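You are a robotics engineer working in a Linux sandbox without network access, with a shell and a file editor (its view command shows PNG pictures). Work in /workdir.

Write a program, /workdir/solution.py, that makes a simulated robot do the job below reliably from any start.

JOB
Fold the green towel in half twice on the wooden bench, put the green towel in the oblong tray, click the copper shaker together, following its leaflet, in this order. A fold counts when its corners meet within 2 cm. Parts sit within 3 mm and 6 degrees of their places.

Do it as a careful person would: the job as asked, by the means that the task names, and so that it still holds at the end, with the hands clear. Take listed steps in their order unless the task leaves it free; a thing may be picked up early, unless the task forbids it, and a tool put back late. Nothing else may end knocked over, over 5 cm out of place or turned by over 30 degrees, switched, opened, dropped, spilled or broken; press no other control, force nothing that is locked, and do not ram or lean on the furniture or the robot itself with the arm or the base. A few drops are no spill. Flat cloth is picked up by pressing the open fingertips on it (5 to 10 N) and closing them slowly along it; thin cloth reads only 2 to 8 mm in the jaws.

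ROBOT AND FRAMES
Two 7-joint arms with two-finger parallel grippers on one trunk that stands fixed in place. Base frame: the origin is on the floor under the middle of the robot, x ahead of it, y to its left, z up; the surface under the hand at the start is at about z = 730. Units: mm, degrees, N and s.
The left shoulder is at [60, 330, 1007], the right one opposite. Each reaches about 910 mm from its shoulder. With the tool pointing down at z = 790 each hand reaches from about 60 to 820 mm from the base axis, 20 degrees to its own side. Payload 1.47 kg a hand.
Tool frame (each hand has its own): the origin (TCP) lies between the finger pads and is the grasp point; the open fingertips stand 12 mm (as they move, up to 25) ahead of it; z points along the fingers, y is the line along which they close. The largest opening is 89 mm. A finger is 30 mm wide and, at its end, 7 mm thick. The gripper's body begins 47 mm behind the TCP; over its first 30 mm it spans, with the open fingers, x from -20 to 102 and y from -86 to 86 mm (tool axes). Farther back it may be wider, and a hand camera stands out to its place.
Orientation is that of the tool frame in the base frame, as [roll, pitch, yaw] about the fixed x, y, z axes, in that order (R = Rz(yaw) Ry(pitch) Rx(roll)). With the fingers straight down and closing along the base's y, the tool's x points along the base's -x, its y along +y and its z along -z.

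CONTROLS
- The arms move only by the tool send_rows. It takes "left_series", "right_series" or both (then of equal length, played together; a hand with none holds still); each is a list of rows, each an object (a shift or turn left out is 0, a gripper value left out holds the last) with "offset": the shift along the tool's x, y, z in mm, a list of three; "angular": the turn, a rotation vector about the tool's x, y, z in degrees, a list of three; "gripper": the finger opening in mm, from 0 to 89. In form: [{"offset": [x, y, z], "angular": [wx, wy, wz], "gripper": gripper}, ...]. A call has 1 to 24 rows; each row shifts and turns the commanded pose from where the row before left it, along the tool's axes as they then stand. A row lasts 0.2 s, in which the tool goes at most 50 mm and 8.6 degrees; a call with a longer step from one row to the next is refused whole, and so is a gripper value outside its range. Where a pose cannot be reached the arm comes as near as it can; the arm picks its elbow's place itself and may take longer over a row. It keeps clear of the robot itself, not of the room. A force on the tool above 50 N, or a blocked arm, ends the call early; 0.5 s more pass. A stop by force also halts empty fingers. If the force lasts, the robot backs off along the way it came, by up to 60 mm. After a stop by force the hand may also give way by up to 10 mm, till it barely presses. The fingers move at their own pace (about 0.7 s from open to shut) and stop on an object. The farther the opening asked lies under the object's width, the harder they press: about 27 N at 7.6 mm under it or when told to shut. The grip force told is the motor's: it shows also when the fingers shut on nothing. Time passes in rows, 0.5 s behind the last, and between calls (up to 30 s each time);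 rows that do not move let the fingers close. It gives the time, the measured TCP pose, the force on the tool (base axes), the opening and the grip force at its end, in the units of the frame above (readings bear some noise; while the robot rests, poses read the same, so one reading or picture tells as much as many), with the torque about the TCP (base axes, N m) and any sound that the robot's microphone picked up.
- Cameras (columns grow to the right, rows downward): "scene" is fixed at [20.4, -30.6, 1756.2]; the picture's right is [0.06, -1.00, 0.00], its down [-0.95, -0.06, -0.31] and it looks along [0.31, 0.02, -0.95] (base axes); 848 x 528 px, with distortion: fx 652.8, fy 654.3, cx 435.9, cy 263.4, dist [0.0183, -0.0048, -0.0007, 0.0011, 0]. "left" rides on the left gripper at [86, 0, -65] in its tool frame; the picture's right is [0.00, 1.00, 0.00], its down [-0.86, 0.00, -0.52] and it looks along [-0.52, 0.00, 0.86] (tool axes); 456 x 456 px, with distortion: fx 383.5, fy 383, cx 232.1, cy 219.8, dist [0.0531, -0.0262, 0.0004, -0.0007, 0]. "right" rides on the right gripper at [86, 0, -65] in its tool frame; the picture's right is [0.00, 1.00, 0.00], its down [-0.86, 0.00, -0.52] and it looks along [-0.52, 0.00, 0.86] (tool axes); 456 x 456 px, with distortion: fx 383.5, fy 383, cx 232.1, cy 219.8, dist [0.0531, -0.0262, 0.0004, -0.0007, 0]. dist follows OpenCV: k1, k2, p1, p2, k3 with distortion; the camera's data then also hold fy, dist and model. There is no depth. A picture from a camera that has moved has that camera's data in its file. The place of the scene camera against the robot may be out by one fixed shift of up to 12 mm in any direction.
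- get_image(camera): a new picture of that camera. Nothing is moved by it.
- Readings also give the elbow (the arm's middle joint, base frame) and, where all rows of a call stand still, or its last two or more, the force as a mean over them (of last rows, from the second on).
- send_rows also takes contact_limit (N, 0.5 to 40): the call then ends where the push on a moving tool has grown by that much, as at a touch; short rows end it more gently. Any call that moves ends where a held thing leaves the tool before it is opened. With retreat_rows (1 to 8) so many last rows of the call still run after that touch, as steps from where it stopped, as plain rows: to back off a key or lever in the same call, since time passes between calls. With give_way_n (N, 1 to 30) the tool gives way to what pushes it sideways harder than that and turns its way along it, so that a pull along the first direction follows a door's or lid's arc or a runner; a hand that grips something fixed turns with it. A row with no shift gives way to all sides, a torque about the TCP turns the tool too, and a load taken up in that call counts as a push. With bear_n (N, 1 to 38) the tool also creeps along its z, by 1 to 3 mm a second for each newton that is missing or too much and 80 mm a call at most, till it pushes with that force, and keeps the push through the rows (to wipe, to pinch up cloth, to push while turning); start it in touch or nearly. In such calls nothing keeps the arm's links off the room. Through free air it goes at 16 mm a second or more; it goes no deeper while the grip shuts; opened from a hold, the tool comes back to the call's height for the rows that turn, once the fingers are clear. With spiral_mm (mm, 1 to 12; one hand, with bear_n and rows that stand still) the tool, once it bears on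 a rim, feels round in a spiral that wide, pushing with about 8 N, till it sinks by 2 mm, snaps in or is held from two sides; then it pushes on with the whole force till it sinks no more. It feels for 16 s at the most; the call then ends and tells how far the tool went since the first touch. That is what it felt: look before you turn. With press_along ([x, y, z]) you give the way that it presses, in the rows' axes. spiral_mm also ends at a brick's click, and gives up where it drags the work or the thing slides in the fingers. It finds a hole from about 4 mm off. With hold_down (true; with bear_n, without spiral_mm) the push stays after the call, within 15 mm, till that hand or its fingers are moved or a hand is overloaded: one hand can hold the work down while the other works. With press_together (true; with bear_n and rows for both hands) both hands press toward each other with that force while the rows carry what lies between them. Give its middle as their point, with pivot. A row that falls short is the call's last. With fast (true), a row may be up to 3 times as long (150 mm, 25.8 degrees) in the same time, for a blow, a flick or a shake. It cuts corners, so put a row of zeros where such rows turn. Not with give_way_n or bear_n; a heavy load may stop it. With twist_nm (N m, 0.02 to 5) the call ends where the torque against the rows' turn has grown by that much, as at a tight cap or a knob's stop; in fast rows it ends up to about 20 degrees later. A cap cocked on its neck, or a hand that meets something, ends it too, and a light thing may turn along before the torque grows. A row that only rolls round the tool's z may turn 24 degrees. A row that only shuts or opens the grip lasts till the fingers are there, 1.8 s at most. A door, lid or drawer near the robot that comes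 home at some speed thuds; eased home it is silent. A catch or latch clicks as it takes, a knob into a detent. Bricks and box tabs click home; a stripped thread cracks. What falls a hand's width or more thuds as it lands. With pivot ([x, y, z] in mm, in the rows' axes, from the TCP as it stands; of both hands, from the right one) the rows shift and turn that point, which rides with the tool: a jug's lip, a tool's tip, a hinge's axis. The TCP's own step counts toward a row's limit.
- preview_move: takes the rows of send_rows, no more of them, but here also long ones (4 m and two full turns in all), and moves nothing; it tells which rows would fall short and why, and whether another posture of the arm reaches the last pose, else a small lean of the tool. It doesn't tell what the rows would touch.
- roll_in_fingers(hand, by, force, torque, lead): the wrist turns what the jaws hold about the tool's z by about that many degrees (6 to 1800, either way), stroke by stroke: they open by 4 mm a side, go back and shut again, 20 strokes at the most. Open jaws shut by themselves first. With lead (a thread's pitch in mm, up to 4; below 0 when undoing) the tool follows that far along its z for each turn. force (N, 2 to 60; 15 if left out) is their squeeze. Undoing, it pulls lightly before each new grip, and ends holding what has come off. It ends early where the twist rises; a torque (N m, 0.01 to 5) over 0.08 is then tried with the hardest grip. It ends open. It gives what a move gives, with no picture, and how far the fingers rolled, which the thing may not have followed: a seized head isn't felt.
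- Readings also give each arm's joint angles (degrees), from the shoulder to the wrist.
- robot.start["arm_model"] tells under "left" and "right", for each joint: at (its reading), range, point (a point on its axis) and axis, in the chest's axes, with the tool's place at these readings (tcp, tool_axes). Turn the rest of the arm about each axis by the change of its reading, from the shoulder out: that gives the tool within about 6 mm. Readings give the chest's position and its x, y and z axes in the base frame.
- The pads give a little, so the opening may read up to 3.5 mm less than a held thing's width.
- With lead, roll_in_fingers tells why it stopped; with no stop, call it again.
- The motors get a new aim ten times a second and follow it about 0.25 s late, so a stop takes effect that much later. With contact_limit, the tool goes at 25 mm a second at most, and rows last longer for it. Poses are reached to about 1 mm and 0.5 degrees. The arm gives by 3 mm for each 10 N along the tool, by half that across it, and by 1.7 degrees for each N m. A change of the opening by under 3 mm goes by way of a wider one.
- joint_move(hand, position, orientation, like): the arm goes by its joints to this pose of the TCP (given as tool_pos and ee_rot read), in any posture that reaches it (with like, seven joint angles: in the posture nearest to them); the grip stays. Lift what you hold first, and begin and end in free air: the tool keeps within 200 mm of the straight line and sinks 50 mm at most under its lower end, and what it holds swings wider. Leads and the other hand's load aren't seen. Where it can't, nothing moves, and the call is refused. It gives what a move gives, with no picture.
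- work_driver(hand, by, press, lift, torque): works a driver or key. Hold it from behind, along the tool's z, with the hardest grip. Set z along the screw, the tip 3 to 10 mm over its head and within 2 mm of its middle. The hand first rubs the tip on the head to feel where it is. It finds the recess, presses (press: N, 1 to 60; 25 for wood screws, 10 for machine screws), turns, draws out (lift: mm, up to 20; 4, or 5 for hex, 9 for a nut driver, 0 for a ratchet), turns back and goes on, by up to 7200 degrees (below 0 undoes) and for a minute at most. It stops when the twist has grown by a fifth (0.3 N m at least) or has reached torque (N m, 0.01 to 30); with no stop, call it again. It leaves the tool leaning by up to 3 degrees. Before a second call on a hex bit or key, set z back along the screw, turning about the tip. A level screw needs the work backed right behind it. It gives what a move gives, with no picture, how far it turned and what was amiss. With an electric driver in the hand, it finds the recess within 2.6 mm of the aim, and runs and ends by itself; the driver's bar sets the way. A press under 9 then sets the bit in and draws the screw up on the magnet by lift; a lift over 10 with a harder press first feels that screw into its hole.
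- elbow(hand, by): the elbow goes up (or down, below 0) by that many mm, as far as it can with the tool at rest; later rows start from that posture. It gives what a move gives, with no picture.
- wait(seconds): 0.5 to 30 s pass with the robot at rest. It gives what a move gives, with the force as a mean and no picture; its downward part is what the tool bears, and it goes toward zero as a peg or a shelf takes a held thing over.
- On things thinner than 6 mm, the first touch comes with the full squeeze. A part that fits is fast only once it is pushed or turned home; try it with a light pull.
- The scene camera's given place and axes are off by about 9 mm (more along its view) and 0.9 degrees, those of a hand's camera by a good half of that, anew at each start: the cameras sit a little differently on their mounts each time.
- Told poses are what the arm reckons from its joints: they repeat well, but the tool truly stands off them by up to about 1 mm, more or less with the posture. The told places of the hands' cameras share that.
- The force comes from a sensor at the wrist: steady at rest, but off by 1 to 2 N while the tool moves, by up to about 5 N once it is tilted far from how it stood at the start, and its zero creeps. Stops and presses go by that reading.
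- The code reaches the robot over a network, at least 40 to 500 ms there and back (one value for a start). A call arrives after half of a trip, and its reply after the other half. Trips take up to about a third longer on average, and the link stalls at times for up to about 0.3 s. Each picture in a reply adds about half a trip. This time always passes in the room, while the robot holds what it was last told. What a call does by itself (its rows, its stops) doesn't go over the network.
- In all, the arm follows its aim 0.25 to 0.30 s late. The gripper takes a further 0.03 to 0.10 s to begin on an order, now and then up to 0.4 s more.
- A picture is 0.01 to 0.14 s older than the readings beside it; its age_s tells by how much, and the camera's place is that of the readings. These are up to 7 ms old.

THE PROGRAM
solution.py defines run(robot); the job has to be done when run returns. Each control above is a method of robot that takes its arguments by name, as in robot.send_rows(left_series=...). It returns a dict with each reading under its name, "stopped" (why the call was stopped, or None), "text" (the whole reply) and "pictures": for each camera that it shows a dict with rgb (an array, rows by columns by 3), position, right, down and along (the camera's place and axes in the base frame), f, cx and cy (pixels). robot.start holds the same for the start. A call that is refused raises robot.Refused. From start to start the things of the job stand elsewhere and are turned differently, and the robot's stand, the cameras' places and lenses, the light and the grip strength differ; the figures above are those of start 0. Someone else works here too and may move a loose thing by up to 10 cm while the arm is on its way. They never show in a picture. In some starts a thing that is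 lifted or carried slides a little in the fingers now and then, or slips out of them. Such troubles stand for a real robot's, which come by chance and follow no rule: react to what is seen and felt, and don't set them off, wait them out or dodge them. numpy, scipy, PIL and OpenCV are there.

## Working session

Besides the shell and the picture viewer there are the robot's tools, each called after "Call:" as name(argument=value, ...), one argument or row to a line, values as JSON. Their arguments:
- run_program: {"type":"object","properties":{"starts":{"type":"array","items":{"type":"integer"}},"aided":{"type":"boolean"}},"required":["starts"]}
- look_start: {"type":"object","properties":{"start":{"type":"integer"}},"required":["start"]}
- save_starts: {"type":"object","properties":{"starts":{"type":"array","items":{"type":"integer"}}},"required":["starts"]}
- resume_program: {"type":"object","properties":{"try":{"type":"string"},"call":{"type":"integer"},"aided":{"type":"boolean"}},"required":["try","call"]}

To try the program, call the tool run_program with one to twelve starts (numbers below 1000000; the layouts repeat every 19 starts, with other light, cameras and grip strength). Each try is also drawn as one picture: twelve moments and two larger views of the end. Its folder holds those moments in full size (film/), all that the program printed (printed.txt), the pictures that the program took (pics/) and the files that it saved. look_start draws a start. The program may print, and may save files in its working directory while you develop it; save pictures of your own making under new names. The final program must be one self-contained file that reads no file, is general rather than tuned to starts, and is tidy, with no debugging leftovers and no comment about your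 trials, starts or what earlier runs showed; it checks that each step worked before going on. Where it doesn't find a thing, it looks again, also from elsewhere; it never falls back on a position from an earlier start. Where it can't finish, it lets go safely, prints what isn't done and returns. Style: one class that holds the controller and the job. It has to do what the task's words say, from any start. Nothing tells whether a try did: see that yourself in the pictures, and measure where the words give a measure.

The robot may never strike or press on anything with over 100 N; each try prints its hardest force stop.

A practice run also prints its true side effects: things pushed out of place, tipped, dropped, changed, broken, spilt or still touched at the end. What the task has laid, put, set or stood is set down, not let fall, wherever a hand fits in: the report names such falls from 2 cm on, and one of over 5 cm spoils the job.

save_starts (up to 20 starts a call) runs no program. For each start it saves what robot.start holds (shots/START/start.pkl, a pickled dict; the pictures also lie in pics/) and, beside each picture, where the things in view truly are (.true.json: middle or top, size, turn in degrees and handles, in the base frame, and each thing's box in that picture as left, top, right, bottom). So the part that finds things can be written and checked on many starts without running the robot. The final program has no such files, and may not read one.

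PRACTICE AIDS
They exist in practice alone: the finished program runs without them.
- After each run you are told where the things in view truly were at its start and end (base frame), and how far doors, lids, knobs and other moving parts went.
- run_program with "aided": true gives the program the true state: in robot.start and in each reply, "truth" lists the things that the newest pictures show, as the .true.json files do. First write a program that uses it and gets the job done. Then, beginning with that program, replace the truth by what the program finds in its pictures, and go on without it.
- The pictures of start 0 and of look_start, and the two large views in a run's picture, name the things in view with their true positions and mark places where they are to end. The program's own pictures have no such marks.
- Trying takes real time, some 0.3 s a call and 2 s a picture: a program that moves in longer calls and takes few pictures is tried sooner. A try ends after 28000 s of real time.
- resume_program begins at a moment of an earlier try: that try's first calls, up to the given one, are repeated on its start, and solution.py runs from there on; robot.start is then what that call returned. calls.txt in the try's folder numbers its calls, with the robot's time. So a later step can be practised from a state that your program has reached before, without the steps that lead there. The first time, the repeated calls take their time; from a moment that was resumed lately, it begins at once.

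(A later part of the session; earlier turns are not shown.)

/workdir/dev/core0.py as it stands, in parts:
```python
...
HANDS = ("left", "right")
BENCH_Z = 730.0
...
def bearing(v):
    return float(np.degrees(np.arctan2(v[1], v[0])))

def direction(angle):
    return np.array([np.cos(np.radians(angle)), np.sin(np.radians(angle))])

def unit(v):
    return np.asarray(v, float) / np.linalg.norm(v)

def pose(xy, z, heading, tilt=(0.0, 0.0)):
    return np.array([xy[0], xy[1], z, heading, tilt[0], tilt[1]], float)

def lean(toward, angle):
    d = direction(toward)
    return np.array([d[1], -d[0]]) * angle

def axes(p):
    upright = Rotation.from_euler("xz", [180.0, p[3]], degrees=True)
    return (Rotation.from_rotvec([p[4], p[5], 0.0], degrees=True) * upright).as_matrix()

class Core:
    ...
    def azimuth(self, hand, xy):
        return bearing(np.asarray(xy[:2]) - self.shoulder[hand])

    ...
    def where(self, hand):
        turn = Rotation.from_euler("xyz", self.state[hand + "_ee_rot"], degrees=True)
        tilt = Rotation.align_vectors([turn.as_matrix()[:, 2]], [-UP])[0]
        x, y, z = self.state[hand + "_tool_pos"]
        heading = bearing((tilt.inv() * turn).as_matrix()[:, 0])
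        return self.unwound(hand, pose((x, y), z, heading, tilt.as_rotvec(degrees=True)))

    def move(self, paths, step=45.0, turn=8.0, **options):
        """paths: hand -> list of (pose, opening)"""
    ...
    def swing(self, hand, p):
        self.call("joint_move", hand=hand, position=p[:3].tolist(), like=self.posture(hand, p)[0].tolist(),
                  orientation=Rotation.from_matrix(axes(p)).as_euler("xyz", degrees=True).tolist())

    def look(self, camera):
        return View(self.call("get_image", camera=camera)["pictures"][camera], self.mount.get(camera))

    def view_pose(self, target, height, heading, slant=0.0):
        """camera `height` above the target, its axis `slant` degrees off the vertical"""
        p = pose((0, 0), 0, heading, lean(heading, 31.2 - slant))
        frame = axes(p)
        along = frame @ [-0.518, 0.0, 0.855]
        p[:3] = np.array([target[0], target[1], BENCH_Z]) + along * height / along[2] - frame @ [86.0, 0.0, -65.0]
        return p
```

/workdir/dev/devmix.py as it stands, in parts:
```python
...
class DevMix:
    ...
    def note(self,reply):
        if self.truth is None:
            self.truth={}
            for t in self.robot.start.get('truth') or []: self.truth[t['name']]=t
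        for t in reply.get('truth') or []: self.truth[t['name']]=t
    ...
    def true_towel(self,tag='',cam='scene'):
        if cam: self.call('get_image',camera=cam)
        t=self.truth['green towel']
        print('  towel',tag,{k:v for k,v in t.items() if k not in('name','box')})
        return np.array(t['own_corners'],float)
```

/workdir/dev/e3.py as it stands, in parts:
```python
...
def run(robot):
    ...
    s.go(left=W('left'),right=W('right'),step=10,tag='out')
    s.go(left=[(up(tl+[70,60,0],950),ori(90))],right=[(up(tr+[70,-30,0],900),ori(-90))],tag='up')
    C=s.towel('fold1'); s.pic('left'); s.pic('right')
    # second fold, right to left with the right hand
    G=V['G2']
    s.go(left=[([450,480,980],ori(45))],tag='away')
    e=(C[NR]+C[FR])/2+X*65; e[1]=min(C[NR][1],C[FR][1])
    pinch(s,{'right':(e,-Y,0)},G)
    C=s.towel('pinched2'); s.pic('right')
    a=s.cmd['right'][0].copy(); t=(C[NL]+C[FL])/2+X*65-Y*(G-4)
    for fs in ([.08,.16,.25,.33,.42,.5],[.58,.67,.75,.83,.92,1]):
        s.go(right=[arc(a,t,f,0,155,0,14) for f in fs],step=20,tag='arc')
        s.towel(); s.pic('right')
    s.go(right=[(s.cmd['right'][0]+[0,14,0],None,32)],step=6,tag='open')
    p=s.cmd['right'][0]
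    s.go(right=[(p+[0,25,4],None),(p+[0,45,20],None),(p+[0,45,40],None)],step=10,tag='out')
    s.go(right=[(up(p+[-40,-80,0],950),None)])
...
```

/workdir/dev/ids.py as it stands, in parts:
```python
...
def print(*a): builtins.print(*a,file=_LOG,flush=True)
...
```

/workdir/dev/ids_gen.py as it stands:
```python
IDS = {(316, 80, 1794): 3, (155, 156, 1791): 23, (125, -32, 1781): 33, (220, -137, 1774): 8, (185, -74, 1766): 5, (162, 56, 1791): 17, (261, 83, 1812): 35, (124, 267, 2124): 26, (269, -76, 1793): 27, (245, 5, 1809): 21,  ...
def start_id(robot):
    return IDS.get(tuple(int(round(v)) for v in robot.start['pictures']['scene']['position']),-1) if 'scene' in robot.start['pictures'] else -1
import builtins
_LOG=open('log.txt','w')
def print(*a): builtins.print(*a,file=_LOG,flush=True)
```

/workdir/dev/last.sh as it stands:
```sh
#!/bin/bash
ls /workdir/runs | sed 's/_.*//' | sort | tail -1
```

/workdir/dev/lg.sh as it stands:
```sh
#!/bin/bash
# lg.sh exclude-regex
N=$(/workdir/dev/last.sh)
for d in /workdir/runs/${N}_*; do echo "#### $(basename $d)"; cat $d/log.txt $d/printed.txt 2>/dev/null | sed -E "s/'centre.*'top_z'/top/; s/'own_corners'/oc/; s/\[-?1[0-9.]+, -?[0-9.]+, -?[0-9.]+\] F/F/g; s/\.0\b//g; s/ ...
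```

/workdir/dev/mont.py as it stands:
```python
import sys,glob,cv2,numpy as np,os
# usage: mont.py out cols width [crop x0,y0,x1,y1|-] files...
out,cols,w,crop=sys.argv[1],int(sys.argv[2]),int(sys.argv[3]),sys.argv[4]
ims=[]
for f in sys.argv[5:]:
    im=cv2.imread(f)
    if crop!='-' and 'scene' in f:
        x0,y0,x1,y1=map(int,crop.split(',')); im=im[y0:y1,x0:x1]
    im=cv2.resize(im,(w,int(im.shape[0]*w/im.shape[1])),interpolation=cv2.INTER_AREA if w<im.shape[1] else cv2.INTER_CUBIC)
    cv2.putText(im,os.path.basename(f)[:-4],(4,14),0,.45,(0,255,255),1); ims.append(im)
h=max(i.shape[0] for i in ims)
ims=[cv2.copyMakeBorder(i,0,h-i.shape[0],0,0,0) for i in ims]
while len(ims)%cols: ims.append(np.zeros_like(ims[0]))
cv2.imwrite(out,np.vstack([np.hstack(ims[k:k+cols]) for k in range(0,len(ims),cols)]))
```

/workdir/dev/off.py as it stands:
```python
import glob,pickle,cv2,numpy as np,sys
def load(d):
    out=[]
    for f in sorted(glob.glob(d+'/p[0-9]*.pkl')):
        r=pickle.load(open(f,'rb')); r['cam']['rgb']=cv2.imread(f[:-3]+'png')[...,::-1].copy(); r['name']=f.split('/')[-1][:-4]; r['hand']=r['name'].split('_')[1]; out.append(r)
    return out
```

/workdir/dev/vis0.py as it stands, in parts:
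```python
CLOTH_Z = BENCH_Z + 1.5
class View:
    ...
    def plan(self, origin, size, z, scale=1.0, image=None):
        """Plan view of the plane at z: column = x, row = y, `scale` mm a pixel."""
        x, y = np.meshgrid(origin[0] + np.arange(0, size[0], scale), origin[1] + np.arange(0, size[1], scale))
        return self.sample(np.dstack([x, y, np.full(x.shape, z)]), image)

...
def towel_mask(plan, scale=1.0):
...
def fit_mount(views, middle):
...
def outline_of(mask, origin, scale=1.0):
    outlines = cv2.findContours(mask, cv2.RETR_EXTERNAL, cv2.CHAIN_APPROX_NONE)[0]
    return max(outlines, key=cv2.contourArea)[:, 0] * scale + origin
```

Call:
run_program(
  starts=[2,4,5,11,16,9],
  aided=true,
)

```text
start 2: the program crashed; ended at 76 s after 36 calls; force stops 0; side effects: none; picture: runs/007_start2/film.png
truly, at the start (base frame, mm): green towel middle [505.0, 29.0, 731.0], its own corners [[663.0, 244.0, 731.0], [362.0, 247.0, 731.0], [354.0, -176.0, 731.0], [654.0, -179.0, 732.0]], 100% lying open; wooden bench top [599.0, -251.0, 730.0], turned 90.0 degrees; shaker boot middle [463.0, -249.0, 739.0], turned -140.0 degrees; shaker tin middle [456.0, -364.0, 774.0], turned 99.0 degrees; strainer middle [349.0, -268.0, 737.0], turned 23.0 degrees; shaker dome middle [591.0, -318.0, 751.0], turned -44.0 degrees; shaker cap middle [616.0, -224.0, 739.0], turned 118.0 degrees; blue box inner wall middle [478.0, -451.0, 731.0], turned to 0.0 degrees (shut 90.0, open 0.0); blue box wall top middle [478.0, -478.0, 731.0], turned to -0.0 degrees (shut 90.0, open 0.0); blue box right front ear middle [363.0, -504.0, 731.0], turned to -0.0 degrees (shut 90.0, open 0.0); blue box front wall middle [478.0, -505.0, 731.0], turned to -0.0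 degrees (shut 90.0, open 0.0); blue box left front ear middle [594.0, -504.0, 731.0], turned to -0.0 degrees (shut 90.0, open 0.0); blue box right side middle [363.0, -616.0, 731.0], turned to 0.0 degrees (shut 90.0, open 0.0); brandy middle [662.0, -429.0, 739.0], turned -90.0 degrees; blue box middle [478.0, -616.0, 731.0], turned -180.0 degrees
truly, at the end (base frame, mm): green towel middle [517.0, 23.0, 731.0], its own corners [[687.0, 215.0, 731.0], [388.0, 246.0, 731.0], [359.0, -176.0, 731.0], [607.0, -123.0, 731.0]], 98% lying open; shaker boot middle [463.0, -249.0, 739.0], turned -140.0 degrees; shaker tin middle [456.0, -364.0, 774.0], turned 99.0 degrees; strainer middle [349.0, -268.0, 737.0], turned 23.0 degrees; shaker dome middle [591.0, -318.0, 751.0], turned -44.0 degrees; shaker leaflet middle [781.0, -152.0, 863.0], turned -90.0 degrees; oblong tray middle [499.0, 364.0, 740.0], turned -93.0 degrees; yellow shot cup middle [620.0, 580.0, 758.0], turned 90.0 degrees; brandy middle [662.0, -429.0, 739.0], turned -90.0 degrees; red shot cup middle [620.0, 655.0, 758.0], turned 90.0 degrees
truly, parts that move: blue box inner wall turns from 90 (shut) to 0 (open) degrees: 0 at the start, 0 to 0 on the way, 0 at the end; blue box wall top turns from 90 (shut) to 0 (open) degrees: -0 at the start, -0 to -0 on the way, -0 at the end; blue box right front ear turns from 90 (shut) to 0 (open) degrees: -0 at the start, -0 to -0 on the way, -0 at the end; blue box front wall turns from 90 (shut) to 0 (open) degrees: -0 at the start, -0 to -0 on the way, -0 at the end; blue box left front ear turns from 90 (shut) to 0 (open) degrees: -0 at the start, -0 to -0 on the way, -0 at the end; blue box right side turns from 90 (shut) to 0 (open) degrees: 0 at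 the start, 0 to 0 on the way, 0 at the end
Traceback (most recent call last):
  File "solution.py", line 310, in run
    for h in HANDS: e[h]=edge_along(s.look(h),e[h],n)
                         ~~~~~~~~~~^^^^^^^^^^^^^^^^^^
  File "solution.py", line 286, in edge_along
    return p+n*np.median([a[abs(b-k)<1.5].max() for k in range(-15,16,3)])
                          ~~~~~~~~~~~~~~~~~~~^^
ValueError: zero-size array to reduction operation maximum which has no identity

start 4: the program ran to its end; ended at 144 s after 70 calls; force stops 0; side effects: none; picture: runs/007_start4/film.png
truly, at the start (base frame, mm): green towel middle [455.0, 29.0, 731.0], its own corners [[613.0, 244.0, 731.0], [312.0, 247.0, 731.0], [304.0, -176.0, 731.0], [604.0, -179.0, 732.0]], 100% lying open; wooden bench top [549.0, -251.0, 730.0], turned 90.0 degrees; shaker boot middle [462.0, -243.0, 739.0], turned 174.0 degrees; shaker tin middle [525.0, -385.0, 774.0], turned 73.0 degrees; strainer middle [342.0, -294.0, 737.0], turned 156.0 degrees; shaker dome middle [570.0, -266.0, 751.0], turned 119.0 degrees; shaker cap middle [361.0, -215.0, 739.0], turned -96.0 degrees; shaker leaflet middle [737.0, -161.0, 863.0], turned -89.0 degrees; blue box inner wall middle [428.0, -451.0, 731.0], turned to 0.0 degrees (shut 90.0, open 0.0); blue box wall top middle [428.0, -478.0, 731.0], turned to -0.0 degrees (shut 90.0, open 0.0); blue box front wall middle [428.0, -505.0, 731.0], turned to -0.0 degrees (shut 90.0, open 0.0); blue box left front ear middle [544.0, -504.0, 731.0], turned to -0.0 degrees (shut 90.0, open 0.0); brandy middle [612.0, -430.0, 739.0], turned -90.0 degrees; curacao middle [612.0, -535.0, 739.0], turned -90.0 degrees; blue box right front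 ear middle [313.0, -504.0, 731.0], turned to -0.0 degrees (shut 90.0, open 0.0); blue box middle [428.0, -616.0, 731.0], turned -180.0 degrees
truly, at the end (base frame, mm): green towel middle [461.0, 30.0, 734.0], its own corners [[624.0, 222.0, 731.0], [339.0, 231.0, 731.0], [358.0, -147.0, 738.0], [579.0, -181.0, 733.0]], 85% lying open; wooden bench top [549.0, -251.0, 730.0], turned 90.0 degrees; tray top [427.0, 360.0, 734.0], turned -93.0 degrees; shaker boot middle [462.0, -243.0, 739.0], turned 174.0 degrees; shaker tin middle [525.0, -385.0, 774.0], turned 73.0 degrees; strainer middle [342.0, -294.0, 737.0], turned 156.0 degrees; shaker dome middle [570.0, -266.0, 751.0], turned 119.0 degrees; shaker cap middle [361.0, -215.0, 739.0], turned -96.0 degrees; ring handle middle [405.0, 580.0, 760.0], turned 90.0 degrees; oblong tray middle [427.0, 360.0, 740.0], turned -93.0 degrees; green shot cup middle [490.0, 580.0, 758.0], turned 90.0 degrees; yellow shot cup middle [570.0, 580.0, 758.0], turned 90.0 degrees
truly, parts that move: blue box inner wall turns from 90 (shut) to 0 (open) degrees: 0 at the start, 0 to 0 on the way, 0 at the end; blue box wall top turns from 90 (shut) to 0 (open) degrees: -0 at the start, -0 to -0 on the way, -0 at the end; blue box front wall turns from 90 (shut) to 0 (open) degrees: -0 at the start, -0 to -0 on the way, -0 at the end; blue box left front ear turns from 90 (shut) to 0 (open) degrees: -0 at the start, -0 to -0 on the way, -0 at the end; blue box right front ear turns from 90 (shut) to 0 (open) degrees: -0 at the start, -0 to -0 on the way, -0 at the end; blue box left side turns from 90 (shut) to 0 (open) degrees: 0 at the start, 0 to 0 on the way, 0 at the end; blue box right side turns from 90 (shut) to 0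 (open) degrees: 0 at the start, 0 to 0 on the way, 0 at the end; blue box back wall turns from 90 (shut) to 0 (open) degrees: -0 at the start, -0 to -0 on the way, -0 at the end

start 5: the program crashed; ended at 132 s after 60 calls; force stops 0; side effects: none; picture: runs/007_start5/film.png
truly, at the start (base frame, mm): green towel middle [517.0, 37.0, 731.0], its own corners [[670.0, 255.0, 731.0], [370.0, 252.0, 731.0], [370.0, -171.0, 731.0], [670.0, -168.0, 732.0]], 100% lying open; wooden bench top [599.0, -251.0, 730.0], turned 90.0 degrees; tray top [504.0, 363.0, 734.0], turned -89.0 degrees; shaker boot middle [503.0, -258.0, 739.0], turned 57.0 degrees; shaker tin middle [540.0, -371.0, 774.0], turned 102.0 degrees; strainer middle [405.0, -259.0, 737.0], turned -152.0 degrees; shaker dome middle [603.0, -280.0, 751.0], turned 75.0 degrees; shaker cap middle [369.0, -358.0, 739.0], turned -136.0 degrees; blue box inner wall middle [478.0, -451.0, 731.0], turned to 0.0 degrees (shut 90.0, open 0.0); blue box wall top middle [478.0, -478.0, 731.0], turned to -0.0 degrees (shut 90.0, open 0.0); blue box right front ear middle [363.0, -504.0, 731.0], turned to -0.0 degrees (shut 90.0, open 0.0); blue box front wall middle [478.0, -505.0, 731.0], turned to -0.0 degrees (shut 90.0, open 0.0); blue box left front ear middle [594.0, -504.0, 731.0], turned to -0.0 degrees (shut 90.0, open 0.0); blue box right side middle [363.0, -616.0, 731.0], turned to 0.0 degrees (shut 90.0, open 0.0); blue box middle [478.0, -616.0, 731.0], turned -180.0 degrees; brandy middle [662.0, -429.0, 739.0], turned -90.0 degrees
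truly, at the end (base frame, mm): green towel middle [540.0, 38.0, 733.0], its own corners [[649.0, 239.0, 731.0], [450.0, 190.0, 731.0], [380.0, -148.0, 731.0], [669.0, -167.0, 733.0]], 87% lying open; wooden bench top [599.0, -251.0, 730.0], turned 90.0 degrees; shaker boot middle [503.0, -258.0, 739.0], turned 57.0 degrees; shaker tin middle [540.0, -371.0, 774.0], turned 102.0 degrees; strainer middle [405.0, -259.0, 737.0], turned -152.0 degrees; shaker dome middle [603.0, -280.0, 751.0], turned 75.0 degrees; oblong tray middle [504.0, 363.0, 740.0], turned -89.0 degrees; ring handle middle [455.0, 580.0, 760.0], turned 90.0 degrees; green shot cup middle [540.0, 580.0, 758.0], turned 90.0 degrees; shaker leaflet middle [795.0, -142.0, 863.0], turned -89.0 degrees; yellow shot cup middle [620.0, 580.0, 758.0], turned 90.0 degrees; cover ring middle [455.0, 655.0, 736.0], turned 90.0 degrees
truly, parts that move: blue box inner wall turns from 90 (shut) to 0 (open) degrees: 0 at the start, 0 to 0 on the way, 0 at the end; blue box wall top turns from 90 (shut) to 0 (open) degrees: -0 at the start, -0 to -0 on the way, -0 at the end; blue box right front ear turns from 90 (shut) to 0 (open) degrees: -0 at the start, -0 to -0 on the way, -0 at the end; blue box front wall turns from 90 (shut) to 0 (open) degrees: -0 at the start, -0 to -0 on the way, -0 at the end; blue box left front ear turns from 90 (shut) to 0 (open) degrees: -0 at the start, -0 to -0 on the way, -0 at the end; blue box right side turns from 90 (shut) to 0 (open) degrees: 0 at the start, 0 to 0 on the way, 0 at the end
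Traceback (most recent call last):
  File "solution.py", line 310, in run
    for h in HANDS: e[h]=edge_along(s.look(h),e[h],n)
                         ~~~~~~~~~~^^^^^^^^^^^^^^^^^^
  File "solution.py", line 286, in edge_along
    return p+n*np.median([a[abs(b-k)<1.5].max() for k in range(-15,16,3)])
                          ~~~~~~~~~~~~~~~~~~~^^
ValueError: zero-size array to reduction operation maximum which has no identity

start 11: the program crashed; ended at 76 s after 36 calls; force stops 0; side effects: none; picture: runs/007_start11/film.png
truly, at the start (base frame, mm): green towel middle [455.0, 79.0, 731.0], its own corners [[613.0, 294.0, 731.0], [312.0, 297.0, 731.0], [304.0, -126.0, 731.0], [604.0, -129.0, 732.0]], 100% lying open; wooden bench top [549.0, -201.0, 730.0], turned 90.0 degrees; tray top [468.0, 415.0, 734.0], turned -89.0 degrees; shaker boot middle [399.0, -235.0, 739.0], turned 20.0 degrees; shaker tin middle [576.0, -190.0, 774.0], turned -179.0 degrees; strainer middle [301.0, -185.0, 737.0], turned -153.0 degrees; shaker dome middle [519.0, -306.0, 751.0], turned 52.0 degrees; shaker cap middle [339.0, -308.0, 739.0], turned 168.0 degrees; shaker leaflet middle [750.0, -113.0, 863.0], turned -90.0 degrees; blue box inner wall middle [428.0, -401.0, 731.0], turned to 0.0 degrees (shut 90.0, open 0.0); blue box wall top middle [428.0, -428.0, 731.0], turned to -0.0 degrees (shut 90.0, open 0.0); blue box front wall middle [428.0, -455.0, 731.0], turned to -0.0 degrees (shut 90.0, open 0.0); blue box right front ear middle [313.0, -454.0, 731.0], turned to -0.0 degrees (shut 90.0, open 0.0); brandy middle [612.0, -380.0, 739.0], turned -90.0 degrees; blue box left front ear middle [544.0, -454.0, 731.0], turned to -0.0 degrees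 (shut 90.0, open 0.0); oblong tray middle [468.0, 415.0, 740.0], turned -89.0 degrees
truly, at the end (base frame, mm): green towel middle [462.0, 73.0, 732.0], its own corners [[630.0, 264.0, 731.0], [332.0, 294.0, 731.0], [310.0, -129.0, 731.0], [577.0, -74.0, 731.0]], 94% lying open; shaker boot middle [399.0, -235.0, 739.0], turned 20.0 degrees; shaker tin middle [576.0, -190.0, 774.0], turned -179.0 degrees; strainer middle [301.0, -185.0, 737.0], turned -153.0 degrees; shaker cap middle [339.0, -308.0, 739.0], turned 168.0 degrees; shaker leaflet middle [750.0, -113.0, 863.0], turned -90.0 degrees; oblong tray middle [468.0, 415.0, 740.0], turned -89.0 degrees; yellow shot cup middle [570.0, 630.0, 758.0], turned 90.0 degrees; brandy middle [612.0, -380.0, 739.0], turned -90.0 degrees
truly, parts that move: blue box inner wall turns from 90 (shut) to 0 (open) degrees: 0 at the start, 0 to 0 on the way, 0 at the end; blue box wall top turns from 90 (shut) to 0 (open) degrees: -0 at the start, -0 to -0 on the way, -0 at the end; blue box front wall turns from 90 (shut) to 0 (open) degrees: -0 at the start, -0 to -0 on the way, -0 at the end; blue box right front ear turns from 90 (shut) to 0 (open) degrees: -0 at the start, -0 to -0 on the way, -0 at the end; blue box left front ear turns from 90 (shut) to 0 (open) degrees: -0 at the start, -0 to -0 on the way, -0 at the end; blue box right side turns from 90 (shut) to 0 (open) degrees: 0 at the start, 0 to 0 on the way, 0 at the end; blue box right back ear turns from 90 (shut) to 0 (open) degrees: 0 at the start, 0 to 0 on the way, 0 at the end; blue box back wall turns from 90 (shut) to 0 (open) degrees: -0 at the start, -0 to -0 on the way, -0 at the end
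Traceback (most recent call last):
  File "solution.py", line 310, in run
    for h in HANDS: e[h]=edge_along(s.look(h),e[h],n)
                         ~~~~~~~~~~^^^^^^^^^^^^^^^^^^
  File "solution.py", line 286, in edge_along
    return p+n*np.median([a[abs(b-k)<1.5].max() for k in range(-15,16,3)])
                          ~~~~~~~~~~~~~~~~~~~^^
ValueError: zero-size array to reduction operation maximum which has no identity

start 16: the program crashed; ended at 158 s after 60 calls; force stops 0; side effects: none; picture: runs/007_start16/film.png
truly, at the start (base frame, mm): green towel middle [505.0, 129.0, 731.0], its own corners [[662.0, 344.0, 731.0], [362.0, 347.0, 731.0], [354.0, -76.0, 731.0], [654.0, -79.0, 732.0]], 100% lying open; wooden bench top [599.0, -151.0, 730.0], turned 90.0 degrees; shaker boot middle [472.0, -175.0, 739.0], turned 39.0 degrees; shaker tin middle [456.0, -278.0, 774.0], turned 164.0 degrees; strainer middle [360.0, -131.0, 737.0], turned -27.0 degrees; shaker dome middle [626.0, -163.0, 751.0], turned 150.0 degrees; shaker cap middle [634.0, -247.0, 739.0], turned -128.0 degrees; brandy middle [662.0, -329.0, 739.0], turned -90.0 degrees; blue box left front ear middle [594.0, -404.0, 731.0], turned to -0.0 degrees (shut 90.0, open 0.0); blue box inner wall middle [478.0, -351.0, 731.0], turned to 0.0 degrees (shut 90.0, open 0.0); blue box wall top middle [478.0, -378.0, 731.0], turned to -0.0 degrees (shut 90.0, open 0.0); curacao middle [662.0, -434.0, 739.0], turned -90.0 degrees; blue box front wall middle [478.0, -405.0, 731.0], turned to -0.0 degrees (shut 90.0, open 0.0); shaker leaflet middle [799.0, -35.0, 863.0], turned -90.0 degrees; blue box left side middle [594.0, -516.0, 731.0], turned to 0.0 degrees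 (shut 90.0, open 0.0); blue box right front ear middle [363.0, -404.0, 731.0], turned to -0.0 degrees (shut 90.0, open 0.0)
truly, at the end (base frame, mm): green towel middle [507.0, 122.0, 733.0], its own corners [[634.0, 348.0, 731.0], [371.0, 255.0, 731.0], [385.0, -66.0, 731.0], [642.0, -51.0, 731.0]], 91% lying open; wooden bench top [599.0, -151.0, 730.0], turned 90.0 degrees; tray top [550.0, 451.0, 734.0], turned -90.0 degrees; shaker boot middle [472.0, -175.0, 739.0], turned 39.0 degrees; shaker tin middle [456.0, -278.0, 774.0], turned 164.0 degrees; shaker dome middle [626.0, -163.0, 751.0], turned 150.0 degrees; shaker cap middle [634.0, -247.0, 739.0], turned -128.0 degrees; oblong tray middle [550.0, 451.0, 740.0], turned -90.0 degrees; ring handle middle [455.0, 680.0, 760.0], turned 90.0 degrees; green shot cup middle [540.0, 680.0, 758.0], turned 90.0 degrees; yellow shot cup middle [620.0, 680.0, 758.0], turned 90.0 degrees; shaker leaflet middle [804.0, -35.0, 863.0], turned -90.0 degrees; cover ring middle [455.0, 755.0, 736.0], turned 90.0 degrees
truly, parts that move: blue box left front ear turns from 90 (shut) to 0 (open) degrees: -0 at the start, -0 to -0 on the way, -0 at the end; blue box inner wall turns from 90 (shut) to 0 (open) degrees: 0 at the start, 0 to 0 on the way, 0 at the end; blue box wall top turns from 90 (shut) to 0 (open) degrees: -0 at the start, -0 to -0 on the way, -0 at the end; blue box front wall turns from 90 (shut) to 0 (open) degrees: -0 at the start, -0 to -0 on the way, -0 at the end; blue box left side turns from 90 (shut) to 0 (open) degrees: 0 at the start, 0 to 0 on the way, 0 at the end; blue box right front ear turns from 90 (shut) to 0 (open) degrees: -0 at the start, -0 to -0 on the way, -0 at the end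; blue box right side turns from 90 (shut) to 0 (open) degrees: 0 at the start, 0 to 0 on the way, 0 at the end; blue box right back ear turns from 90 (shut) to 0 (open) degrees: 0 at the start, 0 to 0 on the way, 0 at the end
Traceback (most recent call last):
  File "solution.py", line 310, in run
    for h in HANDS: e[h]=edge_along(s.look(h),e[h],n)
                         ~~~~~~~~~~^^^^^^^^^^^^^^^^^^
  File "solution.py", line 286, in edge_along
    return p+n*np.median([a[abs(b-k)<1.5].max() for k in range(-15,16,3)])
                          ~~~~~~~~~~~~~~~~~~~^^
ValueError: zero-size array to reduction operation maximum which has no identity

start 9: the program ran to its end; ended at 180 s after 70 calls; force stops 0; side effects: none; picture: runs/007_start9/film.png
truly, at the start (base frame, mm): green towel middle [534.0, 84.0, 731.0], its own corners [[697.0, 295.0, 731.0], [397.0, 305.0, 731.0], [378.0, -117.0, 731.0], [678.0, -127.0, 732.0]], 100% lying open; wooden bench top [649.0, -201.0, 730.0], turned 90.0 degrees; tray top [559.0, 409.0, 734.0], turned -90.0 degrees; shaker boot middle [574.0, -214.0, 739.0], turned 88.0 degrees; shaker tin middle [545.0, -310.0, 774.0], turned -145.0 degrees; strainer middle [430.0, -239.0, 737.0], turned 93.0 degrees; shaker dome middle [692.0, -240.0, 751.0], turned 143.0 degrees; shaker cap middle [414.0, -318.0, 739.0], turned 138.0 degrees; blue box inner wall middle [528.0, -401.0, 731.0], turned to 0.0 degrees (shut 90.0, open 0.0); blue box wall top middle [528.0, -428.0, 731.0], turned to -0.0 degrees (shut 90.0, open 0.0); blue box right front ear middle [413.0, -454.0, 731.0], turned to -0.0 degrees (shut 90.0, open 0.0); blue box front wall middle [528.0, -455.0, 731.0], turned to -0.0 degrees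 (shut 90.0, open 0.0); blue box left front ear middle [644.0, -454.0, 731.0], turned to -0.0 degrees (shut 90.0, open 0.0); brandy middle [712.0, -379.0, 739.0], turned -90.0 degrees; blue box right side middle [413.0, -566.0, 731.0], turned to 0.0 degrees (shut 90.0, open 0.0); blue box middle [528.0, -566.0, 731.0], turned -180.0 degrees
truly, at the end (base frame, mm): green towel middle [527.0, 93.0, 732.0], its own corners [[693.0, 291.0, 731.0], [435.0, 245.0, 732.0], [388.0, -90.0, 731.0], [651.0, -121.0, 731.0]], 92% lying open; wooden bench top [649.0, -201.0, 730.0], turned 90.0 degrees; tray top [559.0, 409.0, 734.0], turned -90.0 degrees; shaker boot middle [574.0, -214.0, 739.0], turned 88.0 degrees; shaker tin middle [545.0, -310.0, 774.0], turned -145.0 degrees; strainer middle [430.0, -239.0, 737.0], turned 93.0 degrees; shaker dome middle [692.0, -240.0, 751.0], turned 143.0 degrees; shaker cap middle [414.0, -318.0, 739.0], turned 138.0 degrees; ring handle middle [505.0, 630.0, 760.0], turned 90.0 degrees; oblong tray middle [559.0, 409.0, 740.0], turned -90.0 degrees; cover ring middle [505.0, 705.0, 736.0], turned 90.0 degrees; green shot cup middle [590.0, 630.0, 758.0], turned 90.0 degrees
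truly, parts that move: blue box inner wall turns from 90 (shut) to 0 (open) degrees: 0 at the start, 0 to 0 on the way, 0 at the end; blue box wall top turns from 90 (shut) to 0 (open) degrees: -0 at the start, -0 to -0 on the way, -0 at the end; blue box right front ear turns from 90 (shut) to 0 (open) degrees: -0 at the start, -0 to -0 on the way, -0 at the end; blue box front wall turns from 90 (shut) to 0 (open) degrees: -0 at the start, -0 to -0 on the way, -0 at the end; blue box left front ear turns from 90 (shut) to 0 (open) degrees: -0 at the start, -0 to -0 on the way, -0 at the end; blue box right side turns from 90 (shut) to 0 (open) degrees: 0 at the start, 0 to 0 on the way, 0 at the end; blue box right back ear turns from 90 (shut) to 0 (open) degrees: 0 at the start, 0 to 0 on the way, 0 at the end; blue box back wall turns from 90 (shut) to 0 (open) degrees: -0 at the start, -0 to -0 on the way, -0 at the end
```

```bash
cd /workdir; N=$(dev/last.sh); cat runs/${N}_*/log.txt | grep RES | sort -k2,2n -k10,10n | cut -c5-; dev/lg.sh | grep -E '!!|REFUS|mount|####|Error' | cut -c1-150
```

```text
2 off 4 F 7 fix 1 D 29 left 1 30 (3.2, 4.1) 2.8 3.6
2 off 4 F 7 fix 1 D 35 right 1 105 (4.0, 4.3) 2.4 26.3
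2 off 4 F 7 fix 1 D 38 left 1 105 (2.4, 25.9) 2.4 25.6
2 off 4 F 7 fix 1 D 50 right 1 30 (11.6, 25.9) 11.6 25.8
4 off 8 F 7 fix 1 D 26 left -1 180 (2.9, 5.5) 2.3 5.8
4 off 8 F 7 fix 1 D 29 right -1 180 (4.8, 3.1) 2.9 26.8
4 off 8 F 7 fix 1 D 32 left -1 105 (2.3, 27.2) 2.3 26.9
4 off 8 F 7 fix 1 D 35 left 1 105 (5.2, 3.3) 2.3 27.4
4 off 8 F 7 fix 1 D 38 right 1 105 (6.4, 5.0) 2.3 26.6
4 off 8 F 7 fix 1 D 41 right 1 30 (6.8, 3.0) 2.3 26.7
4 off 8 F 7 fix 1 D 44 left 1 180 (2.3, 27.6) 2.3 26.5
4 off 8 F 7 fix 1 D 47 right 1 180 (2.9, 21.9) 2.9 21.9
4 off 8 F 7 fix 1 D 50 right -1 105 (2.9, 25.5) 2.9 25.5
4 off 8 F 7 fix 1 D 54 left -1 30 (9.2, 25.9) 9.2 26.4
4 off 8 F 7 fix 1 D 58 right -1 30 (2.3, 10.7) 2.3 10.6
4 off 8 F 7 fix 1 D 62 left 1 30 (3.2, 26.8) 3.2 26.8
5 off 4 F 10 fix 1 D 26 right 1 105 (2.0, 19.0) 2.0 19.9
5 off 4 F 10 fix 1 D 29 right -1 105 (2.7, 6.5) 2.7 6.2
5 off 4 F 10 fix 1 D 32 right -1 30 (2.4, 28.2) 2.4 28.0
5 off 4 F 10 fix 1 D 35 left -1 105 (3.7, 8.0) 2.7 5.7
5 off 4 F 10 fix 1 D 38 left -1 30 (4.8, 4.7) 2.4 27.7
5 off 4 F 10 fix 1 D 41 right 1 30 (6.8, 7.4) 2.4 27.9
5 off 4 F 10 fix 1 D 44 right 1 180 (3.7, 3.2) 2.4 28.4
5 off 4 F 10 fix 1 D 47 left 1 180 (11.2, 27.6) 10.5 27.5
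5 off 4 F 10 fix 1 D 50 left 1 30 (10.9, 26.3) 10.9 26.3
5 off 4 F 10 fix 1 D 58 left 1 105 (9.2, 27.5) 9.2 28.0
9 off 8 F 9 fix 0 D 26 right 1 30 (2.8, 2.7) 2.0 22.7
9 off 8 F 9 fix 0 D 29 left 1 30 (2.4, 23.2) 2.4 23.1
9 off 8 F 9 fix 0 D 32 left -1 180 (5.6, 4.5) 2.8 22.8
9 off 8 F 9 fix 0 D 35 left -1 30 (2.4, 22.8) 2.4 23.4
9 off 8 F 9 fix 0 D 38 left 1 105 (6.4, 2.9) 2.4 22.8
9 off 8 F 9 fix 0 D 41 right 1 180 (0.0, 0.6) 0.0 0.1
9 off 8 F 9 fix 0 D 44 right -1 105 (2.8, 9.7) 2.8 9.8
9 off 8 F 9 fix 0 D 47 right -1 180 (10.8, 20.3) 10.8 20.9
9 off 8 F 9 fix 0 D 50 right 1 105 (8.4, 17.0) 2.8 4.1
9 off 8 F 9 fix 0 D 54 right -1 30 (2.4, 22.8) 2.4 23.0
9 off 8 F 9 fix 0 D 58 left -1 105 (9.7, 22.2) 2.4 7.1
9 off 8 F 9 fix 0 D 62 left 1 180 (2.4, 23.0) 2.4 22.6
11 off 4 F 5 fix 1 D 26 left 1 30 (2.9, 11.9) 2.6 12.0
11 off 4 F 5 fix 1 D 35 left 1 105 (2.6, 22.8) 2.6 23.2
11 off 4 F 5 fix 1 D 47 right 1 30 (12.2, 23.1) 12.2 23.0
11 off 4 F 5 fix 1 D 62 right 1 105 (8.3, 16.8) 8.0 16.0
16 off 4 F 7 fix 0 D 29 left 1 105 (4.5, 3.4) 2.4 25.6
16 off 4 F 7 fix 0 D 32 left 1 30 (2.9, 3.8) 2.9 4.1
16 off 4 F 7 fix 0 D 35 right 1 105 (9.9, 26.4) 8.8 25.8
16 off 4 F 7 fix 0 D 38 right -1 105 (2.4, 25.8) 2.4 25.5
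16 off 4 F 7 fix 0 D 41 right 1 180 (0.0, 21.1) 0.0 20.7
16 off 4 F 7 fix 0 D 44 left -1 105 (3.2, 11.3) 3.2 10.7
16 off 4 F 7 fix 0 D 47 left 1 180 (0.0, 20.4) 0.0 21.1
16 off 4 F 7 fix 0 D 50 right -1 30 (11.2, 24.9) 11.2 24.6
16 off 4 F 7 fix 0 D 58 left -1 30 (11.2, 24.0) 10.9 23.0
16 off 4 F 7 fix 0 D 62 right 1 30 (2.9, 17.5) 2.9 18.2
#### 007_start11
mount left [-5.83 -2.41 -3.91  0.22 -0.41 -0.03] 0.27956562568094756 [61,61]
mount right [ -3.68  -0.12 -10.08  -0.55   0.03   0.08] 0.17431091554796974 [58,60]
ValueError: zero-size array to reduction operation maximum which has no identity
#### 007_start16
mount left [-3.2  -1.44  0.2   0.23  0.03  0.27] 0.17086145828921173 [58,62]
mount right [ 0.09  0.93 -8.58 -0.41 -0.26  0.03] 0.18610799658684754 [58,61]
    !! right hand out of reach,approached as far as the arm can: row 1 (row 1: the arm is stretched; short by 12 mm and 0 degrees)
    !! right hand out of reach,approached as far as the arm can: row 6 (row 6: joint 4 at its end (1 is at the shoulder); short by 13 mm and 0 degrees
    !! right hand out of reach,approached as far as the arm can: row 7 (row 7: the arm is stretched; short by 5 mm and 0 degrees)
ValueError: zero-size array to reduction operation maximum which has no identity
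#### 007_start2
mount left [ 0.5   0.74 10.05  0.44 -0.09  0.48] 0.35903550268637174 [58,60]
mount right [4.3  2.99 6.92 0.67 0.13 0.12] 0.2747989999354057 [59,60]
ValueError: zero-size array to reduction operation maximum which has no identity
#### 007_start4
mount left [-2.96 -0.59  2.55  0.4   0.57 -0.03] 0.3189342676187584 [59,61]
mount right [ 2.09 -1.42 -3.91 -0.19  0.16 -0.49] 0.2608144054678991 [59,60]
#### 007_start5
mount left [-4.75 -0.49 -3.48  0.02  0.29  0.08] 0.18645662878286973 [60,61]
mount right [-0.72  4.71 -1.46 -0.3  -0.39 -0.59] 0.16072000330292116 [57,60]
ValueError: zero-size array to reduction operation maximum which has no identity
#### 007_start9
mount left [5.000e+00 1.057e+01 5.120e+00 2.800e-01 1.000e-02 2.900e-01] 0.22893437841883113 [58,59]
mount right [-4.06  1.71  5.61 -0.1  -0.07 -0.26] 0.145304443732178 [58,59]
    !! right hand out of reach,approached as far as the arm can: row 2 (row 2: the arm is stretched; short by 23 mm and 0 degrees)
    !! right hand out of reach,approached as far as the arm can: row 5 (row 5: joint 4 at its end (1 is at the shoulder); short by 7 mm and 0 degrees)
    !! right hand out of reach,approached as far as the arm can: row 6 (row 6: the arm is stretched; short by 3 mm and 0 degrees)
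```

```bash
cd /workdir/dev
python3 - <<'EOF'
from off import *
P=load('../runs/007_start16')
print([(r['name'],r['truth']['shaker leaflet']['centre'][0]) for r in P])
EOF
grep -n -E '^#(1[0-9]|2[0-2]) ' ../runs/007_start16/log.txt | sed -E 's/ J\[[^]]*\]//g' | cut -c1-200; python3 mont.py ../my/a.png 4 400 - ../runs/007_start16/p00{4,5,6,8}*.png ../runs/007_start4/p00{7,8}*.png ../runs/007_start{4,9}/p019*.png
```

```text
[('p001_left', 799.0), ('p002_left', 799.0), ('p003_left', 799.0), ('p004_right', 799.0), ('p005_right', 799.0), ('p006_right', 799.0), ('p007_left', 799.0), ('p008_right', 799.0), ('p009_left', 804.0), ('p010_right', 804.0), ('p011_left', 804.0), ('p012_right', 804.0), ('p013_left', 804.0), ('p014_right', 804.0), ('p015_left', 804.0), ('p016_right', 804.0), ('p017_left', 804.0)]
11:#10 [cal] joint_move t=26.0 r [430.7, 52.8, 1104.1] [46, 29, -29] F[0.7, 0.2, 0.3] w88.8 g0.1
12:#11 PIC p004_right cal
13:#12 [cal] joint_move t=29.9 r [531.1, 75.7, 1009.4] [-64, -10, -5] F[0.1, 0.2, -0.1] w88.8 g0.1
14:#13 PIC p005_right cal
15:#14 [cal] joint_move t=35.9 r [450.3, 153.3, 1009.4] [156, 5, 10] F[-0.1, 0.4, -0.1] w88.8 g0.1
16:#15 PIC p006_right cal
18:#16 [cal] joint_move t=39.7 r [299.6, -469.9, 1049.4] [0, 0, 0] F[0.3, -0.1, -0.1] w88.8 g0.1
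19:#17 [above] joint_move t=43.5 l [583.6, 171.1, 979.8] [90, 0, 0] F[-0.4, -0.1, -0.1] w88.8 g0.0
20:#18 [above] joint_move t=47.5 r [579.6, -58.4, 979.7] [-90, 0, 0] F[0.0, 0.0, -0.1] w88.8 g0.1
21:#19 [above]  t=50.0 l [644.0, 171.7, 830.1] [90, 0, 0] F[-0.1, -0.2, -0.5] w80.0 g0.2 | r [639.0, -58.8, 831.5] [-90, 0, 0] F[0.3, 0.4, 0.1] w80.0 g0.0
22:#20 PIC p007_left above
23:#21 PIC p008_right above
24:#22 [above]  t=53.5 l [642.0, 162.0, 761.4] [90, 0, 0] F[-0.2, 0.1, 0.0] w35.2 g0.1 | r [626.1, -49.6, 759.5] [-90, 0, 0] F[0.2, 0.4, 0.2] w65.9 g0.0
```

View /workdir/my/a.png

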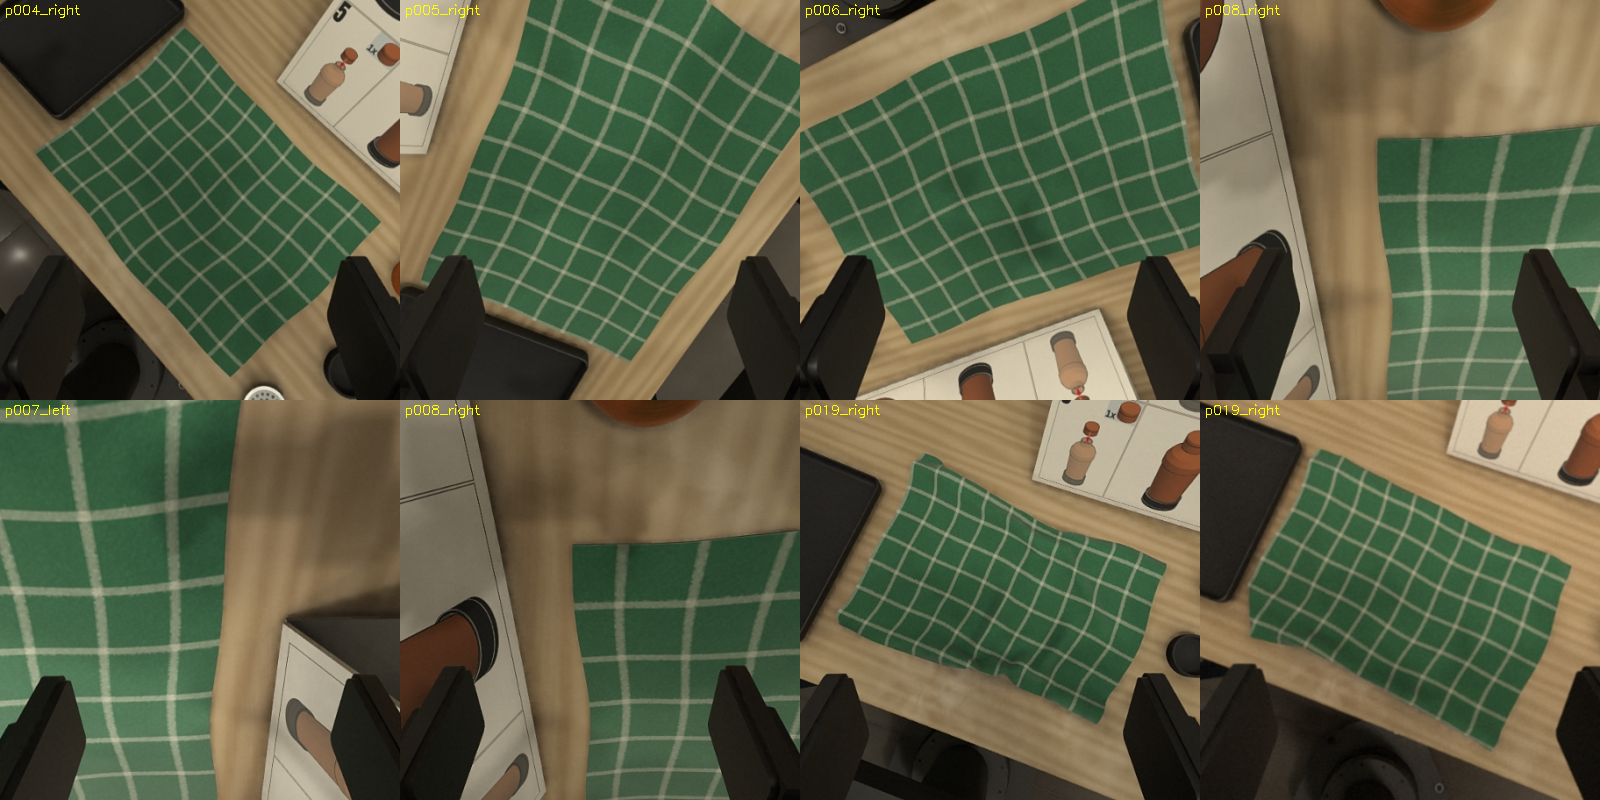

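```bash
cd /workdir/dev; cat > e6.py <<'EOF'
TIP=25.0
PARK={'left':pose((300,470),1050,0),'right':pose((300,-470),1050,0)}
def shifted(p,xy=(0,0),z=0.0): return p+np.array([xy[0],xy[1],z,0,0,0])
def across(v): return np.array([-v[1],v[0]])
class Cloth:
    def __init__(s,view,middle,z=CLOTH_Z):
        s.origin=np.asarray(middle,float)-320
        s.plan=view.plan(s.origin,(640,640),z); s.mask=towel_mask(s.plan); s.outline=outline_of(s.mask,s.origin)
        c,_,a=cv2.minAreaRect(s.outline.astype(np.float32)); s.middle=np.array(c)
        s.ahead=direction((a+45)%90-45); s.left=across(s.ahead)
        s.left=unit(s.corner(1,1)+s.corner(-1,1)-s.corner(1,-1)-s.corner(-1,-1)); s.ahead=-across(s.left)
    def corner(s,a,l): return s.outline[np.argmax(s.outline@(a*s.ahead+l*s.left))]
    def edge(s,p,n):
        d=s.outline-p; a,b=d@n,d@across(n)
        e=[a[abs(b-k)<1.5].max() for k in range(-15,16,3) if (abs(b-k)<1.5).any()]
        return p+n*np.max(e), float(np.max(e)-np.median(e))
class X(DevMix,Core):
    def calib(s,h,T):
        out=s.azimuth(h,T); s.tag='cal'; V=[]
        for dh,H,sl in ((-110,360,20),(110,360,20)):
            s.swing(h,s.view_pose(T,H,out+dh,sl)); V.append(s.look(h))
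        s.swing(h,s.view_pose(T-[60,0],490,0,5)); V.insert(0,s.look(h))
        s.mount[h],rms,n=fit_mount(V,T); print('mount',h,s.mount[h].round(2),rms,n)
        return V[0]
    def survey(s,h,T,H=490,z=CLOTH_Z):
        s.tag='survey'
        s.swing(h,s.view_pose(T-[30,0],H,0,3)); return Cloth(s.look(h),T,z)
    def rise(s,hs,z=950,g=89):
        s.tag='rise'; s.move({h:[(pose(s.where(h),860,s.where(h)[3]),None),(pose(s.where(h),z,s.where(h)[3]),g)] for h in hs})
    def pinch(s,jobs,D,off=5,force=7):
        G=D+off; s.tag='above'
        P={h:pose(e+n*(off-G/2),763,hd) for h,(e,n,hd) in jobs.items()}
        for h in jobs: s.swing(h,shifted(P[h],(-30,0),220))
        s.move({h:[(shifted(P[h],(-20,0),160),G),(shifted(P[h],z=40),G),(shifted(P[h],z=12),G),(P[h],G)] for h in jobs},step=25)
        s.tag='bear'; s.move({h:[(s.where(h),G)]*9 for h in jobs},bear_n=force)
        W={h:s.where(h) for h in jobs}
        s.tag='pinch'; s.move({h:[(shifted(W[h],-jobs[h][1]*G*f/2),G*(1-f)) for f in list(np.linspace(0,1,11)[1:])+[1,1]] for h in jobs},bear_n=force)
    def arcs(s,ends,H,zend,lean_=0):
        out={}
        for h,b in ends.items():
            a=s.where(h); out[h]=[]
            for f in np.linspace(0,1,15)[1:]:
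                th=np.pi*f; xy=(a[:2]+b)/2+(a[:2]-b)/2*np.cos(th)
                p=pose(xy,733+H*abs(np.sin(th))**1.3+zend*f,a[3],lean(bearing(a[:2]-b),lean_*np.clip(2*f-1,0,1)))
                p[:3]-=TIP*axes(p)[:,2]; out[h].append((p,0))
        return out
    def release(s,hs,n,zw):
        W={h:s.where(h) for h in hs}; s.tag='open'
        s.move({h:[(shifted(W[h],n*15),32)] for h in hs},step=5)
        s.true_towel('opened',hs[-1])
        s.tag='wipe'
        s.move({h:[(pose(W[h][:2]+n*25,BENCH_Z+TIP+zw,W[h][3]),32),(pose(W[h][:2]+n*55,BENCH_Z+TIP+zw,W[h][3]),32),(pose(W[h][:2]+n*55,BENCH_Z+TIP+zw+30,W[h][3]),32)] for h in hs},step=8)
def run(robot):
    s=X(robot); s.note({}); k=start_id(robot)
    V=dict(D1=36,in1=30,zw1=7,r1=42,D2=40,in2=55,r2=42,zw2=12,D3=42)
    V.update({14:{},1:dict(in1=60,in2=40),2:dict(in1=45,in2=70,D2=36),5:dict(zw1=5,in2=25,D3=55),9:dict(in1=80,in2=55,D2=50),4:dict(in1=20,D2=33,D3=33)}[k]); print(k,V)
    T=np.array(s.truth['green towel']['centre'][:2])
    s.tag='park'
    s.move({h:[(pose(s.where(h),1060,s.where(h)[3]),89)] for h in HANDS})
    s.swing('right',PARK['right']); s.calib('left',T); s.swing('left',PARK['left']); c=Cloth(s.calib('right',T),T)
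    s.swing('right',shifted(pose(c.corner(1,-1),1000,90),(-80,0)))
    side={'left':1,'right':-1}
    E={h:c.edge(c.corner(1,l)-l*c.left*V['in1'],c.ahead)[0] for h,l in side.items()}
    s.pinch({h:(E[h],c.ahead,bearing(-l*c.left)) for h,l in side.items()},V['D1'])
    s.true_towel('pinched')
    ends={h:c.corner(-1,l)-l*c.left*V['in1']+c.ahead*V['r1'] for h,l in side.items()}
    s.tag='arc'; s.move(s.arcs(ends,98,9),step=22)
    s.true_towel('over','right')
    s.release(HANDS,-c.ahead,V['zw1'])
    s.rise(HANDS); T=T-c.ahead*75
    far={h:max(np.linalg.norm(T+l*c.left*215-s.shoulder[h]) for l in(1,-1)) for h in HANDS}
    h=min(far,key=far.get); o=[x for x in HANDS if x!=h][0]; print(far)
    s.swing(o,PARK[o]); c=s.survey(h,T,z=734); s.true_towel('FOLD1')
    n=-c.left
    e,sl=c.edge(c.corner(-1,-1)+c.ahead*V['in2'],n)
    s.pinch({h:(e,n,bearing(c.ahead))},V['D2'])
    s.true_towel('pinched2',h)
    A=s.arcs({h:c.corner(-1,1)+c.ahead*V['in2']+n*V['r2']},158,13)
    s.tag='arc'
    for a,b in ((0,7),(7,11),(11,14)):
        s.move({h:A[h][a:b]},step=22); s.true_towel('arc2',h); s.look('scene')
    s.release([h],-n,V['zw2'])
    s.rise([h]); T=T+c.left*105
    if h!='left': s.swing(h,PARK[h])
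    h='left'
    c=s.survey(h,T,330,738); s.true_towel('FOLD2')
    s.swing(h,s.view_pose(T+[0,200],450,60,10)); s.look(h)
    tr=s.truth['tray']; M=np.array(tr['top'][:2]); u=direction(tr['yaw']+90)
    n=-c.left
    e,sl=c.edge(c.middle,n)
    s.pinch({h:(e,n,bearing(c.ahead))},V['D3'])
    s.true_towel('pinched3',h)
    w=s.where(h); s.tag='lift'
    s.move({h:[(shifted(w,-n*15,60),0),(shifted(w,-n*60,140),0),(shifted(w,-n*110,240),0)]},step=22)
    s.true_towel('lifted')
    # the free end trails to the far side
    hd=bearing(u)-90
    s.tag='carry'; s.move({h:[(pose(M+u*75,w[2]+240,hd),0)]},step=22,turn=6)
    s.true_towel('carried')
    s.tag='lay'; z0=734+TIP
    s.move({h:[(pose(M+u*75,z0+190,hd),0),(pose(M+u*50,z0+155,hd),0),(pose(M+u*10,z0+110,hd),0)]},step=15)
    s.true_towel('half')
    s.move({h:[(pose(M-u*40,z0+55,hd),0),(pose(M-u*62,z0+8,hd),0)]},step=15)
    w=s.where(h)
    s.move({h:[(shifted(w,-u*15),40),(shifted(w,-u*18,40),40)]},step=6)
    s.rise([h]); s.swing(h,s.view_pose(M,330,-60,5)); s.true_towel('TRAY',h); s.look('scene')
EOF
cat core0.py vis0.py ids_gen.py devmix.py e6.py > ../solution.py
```

```text
(no output)
```

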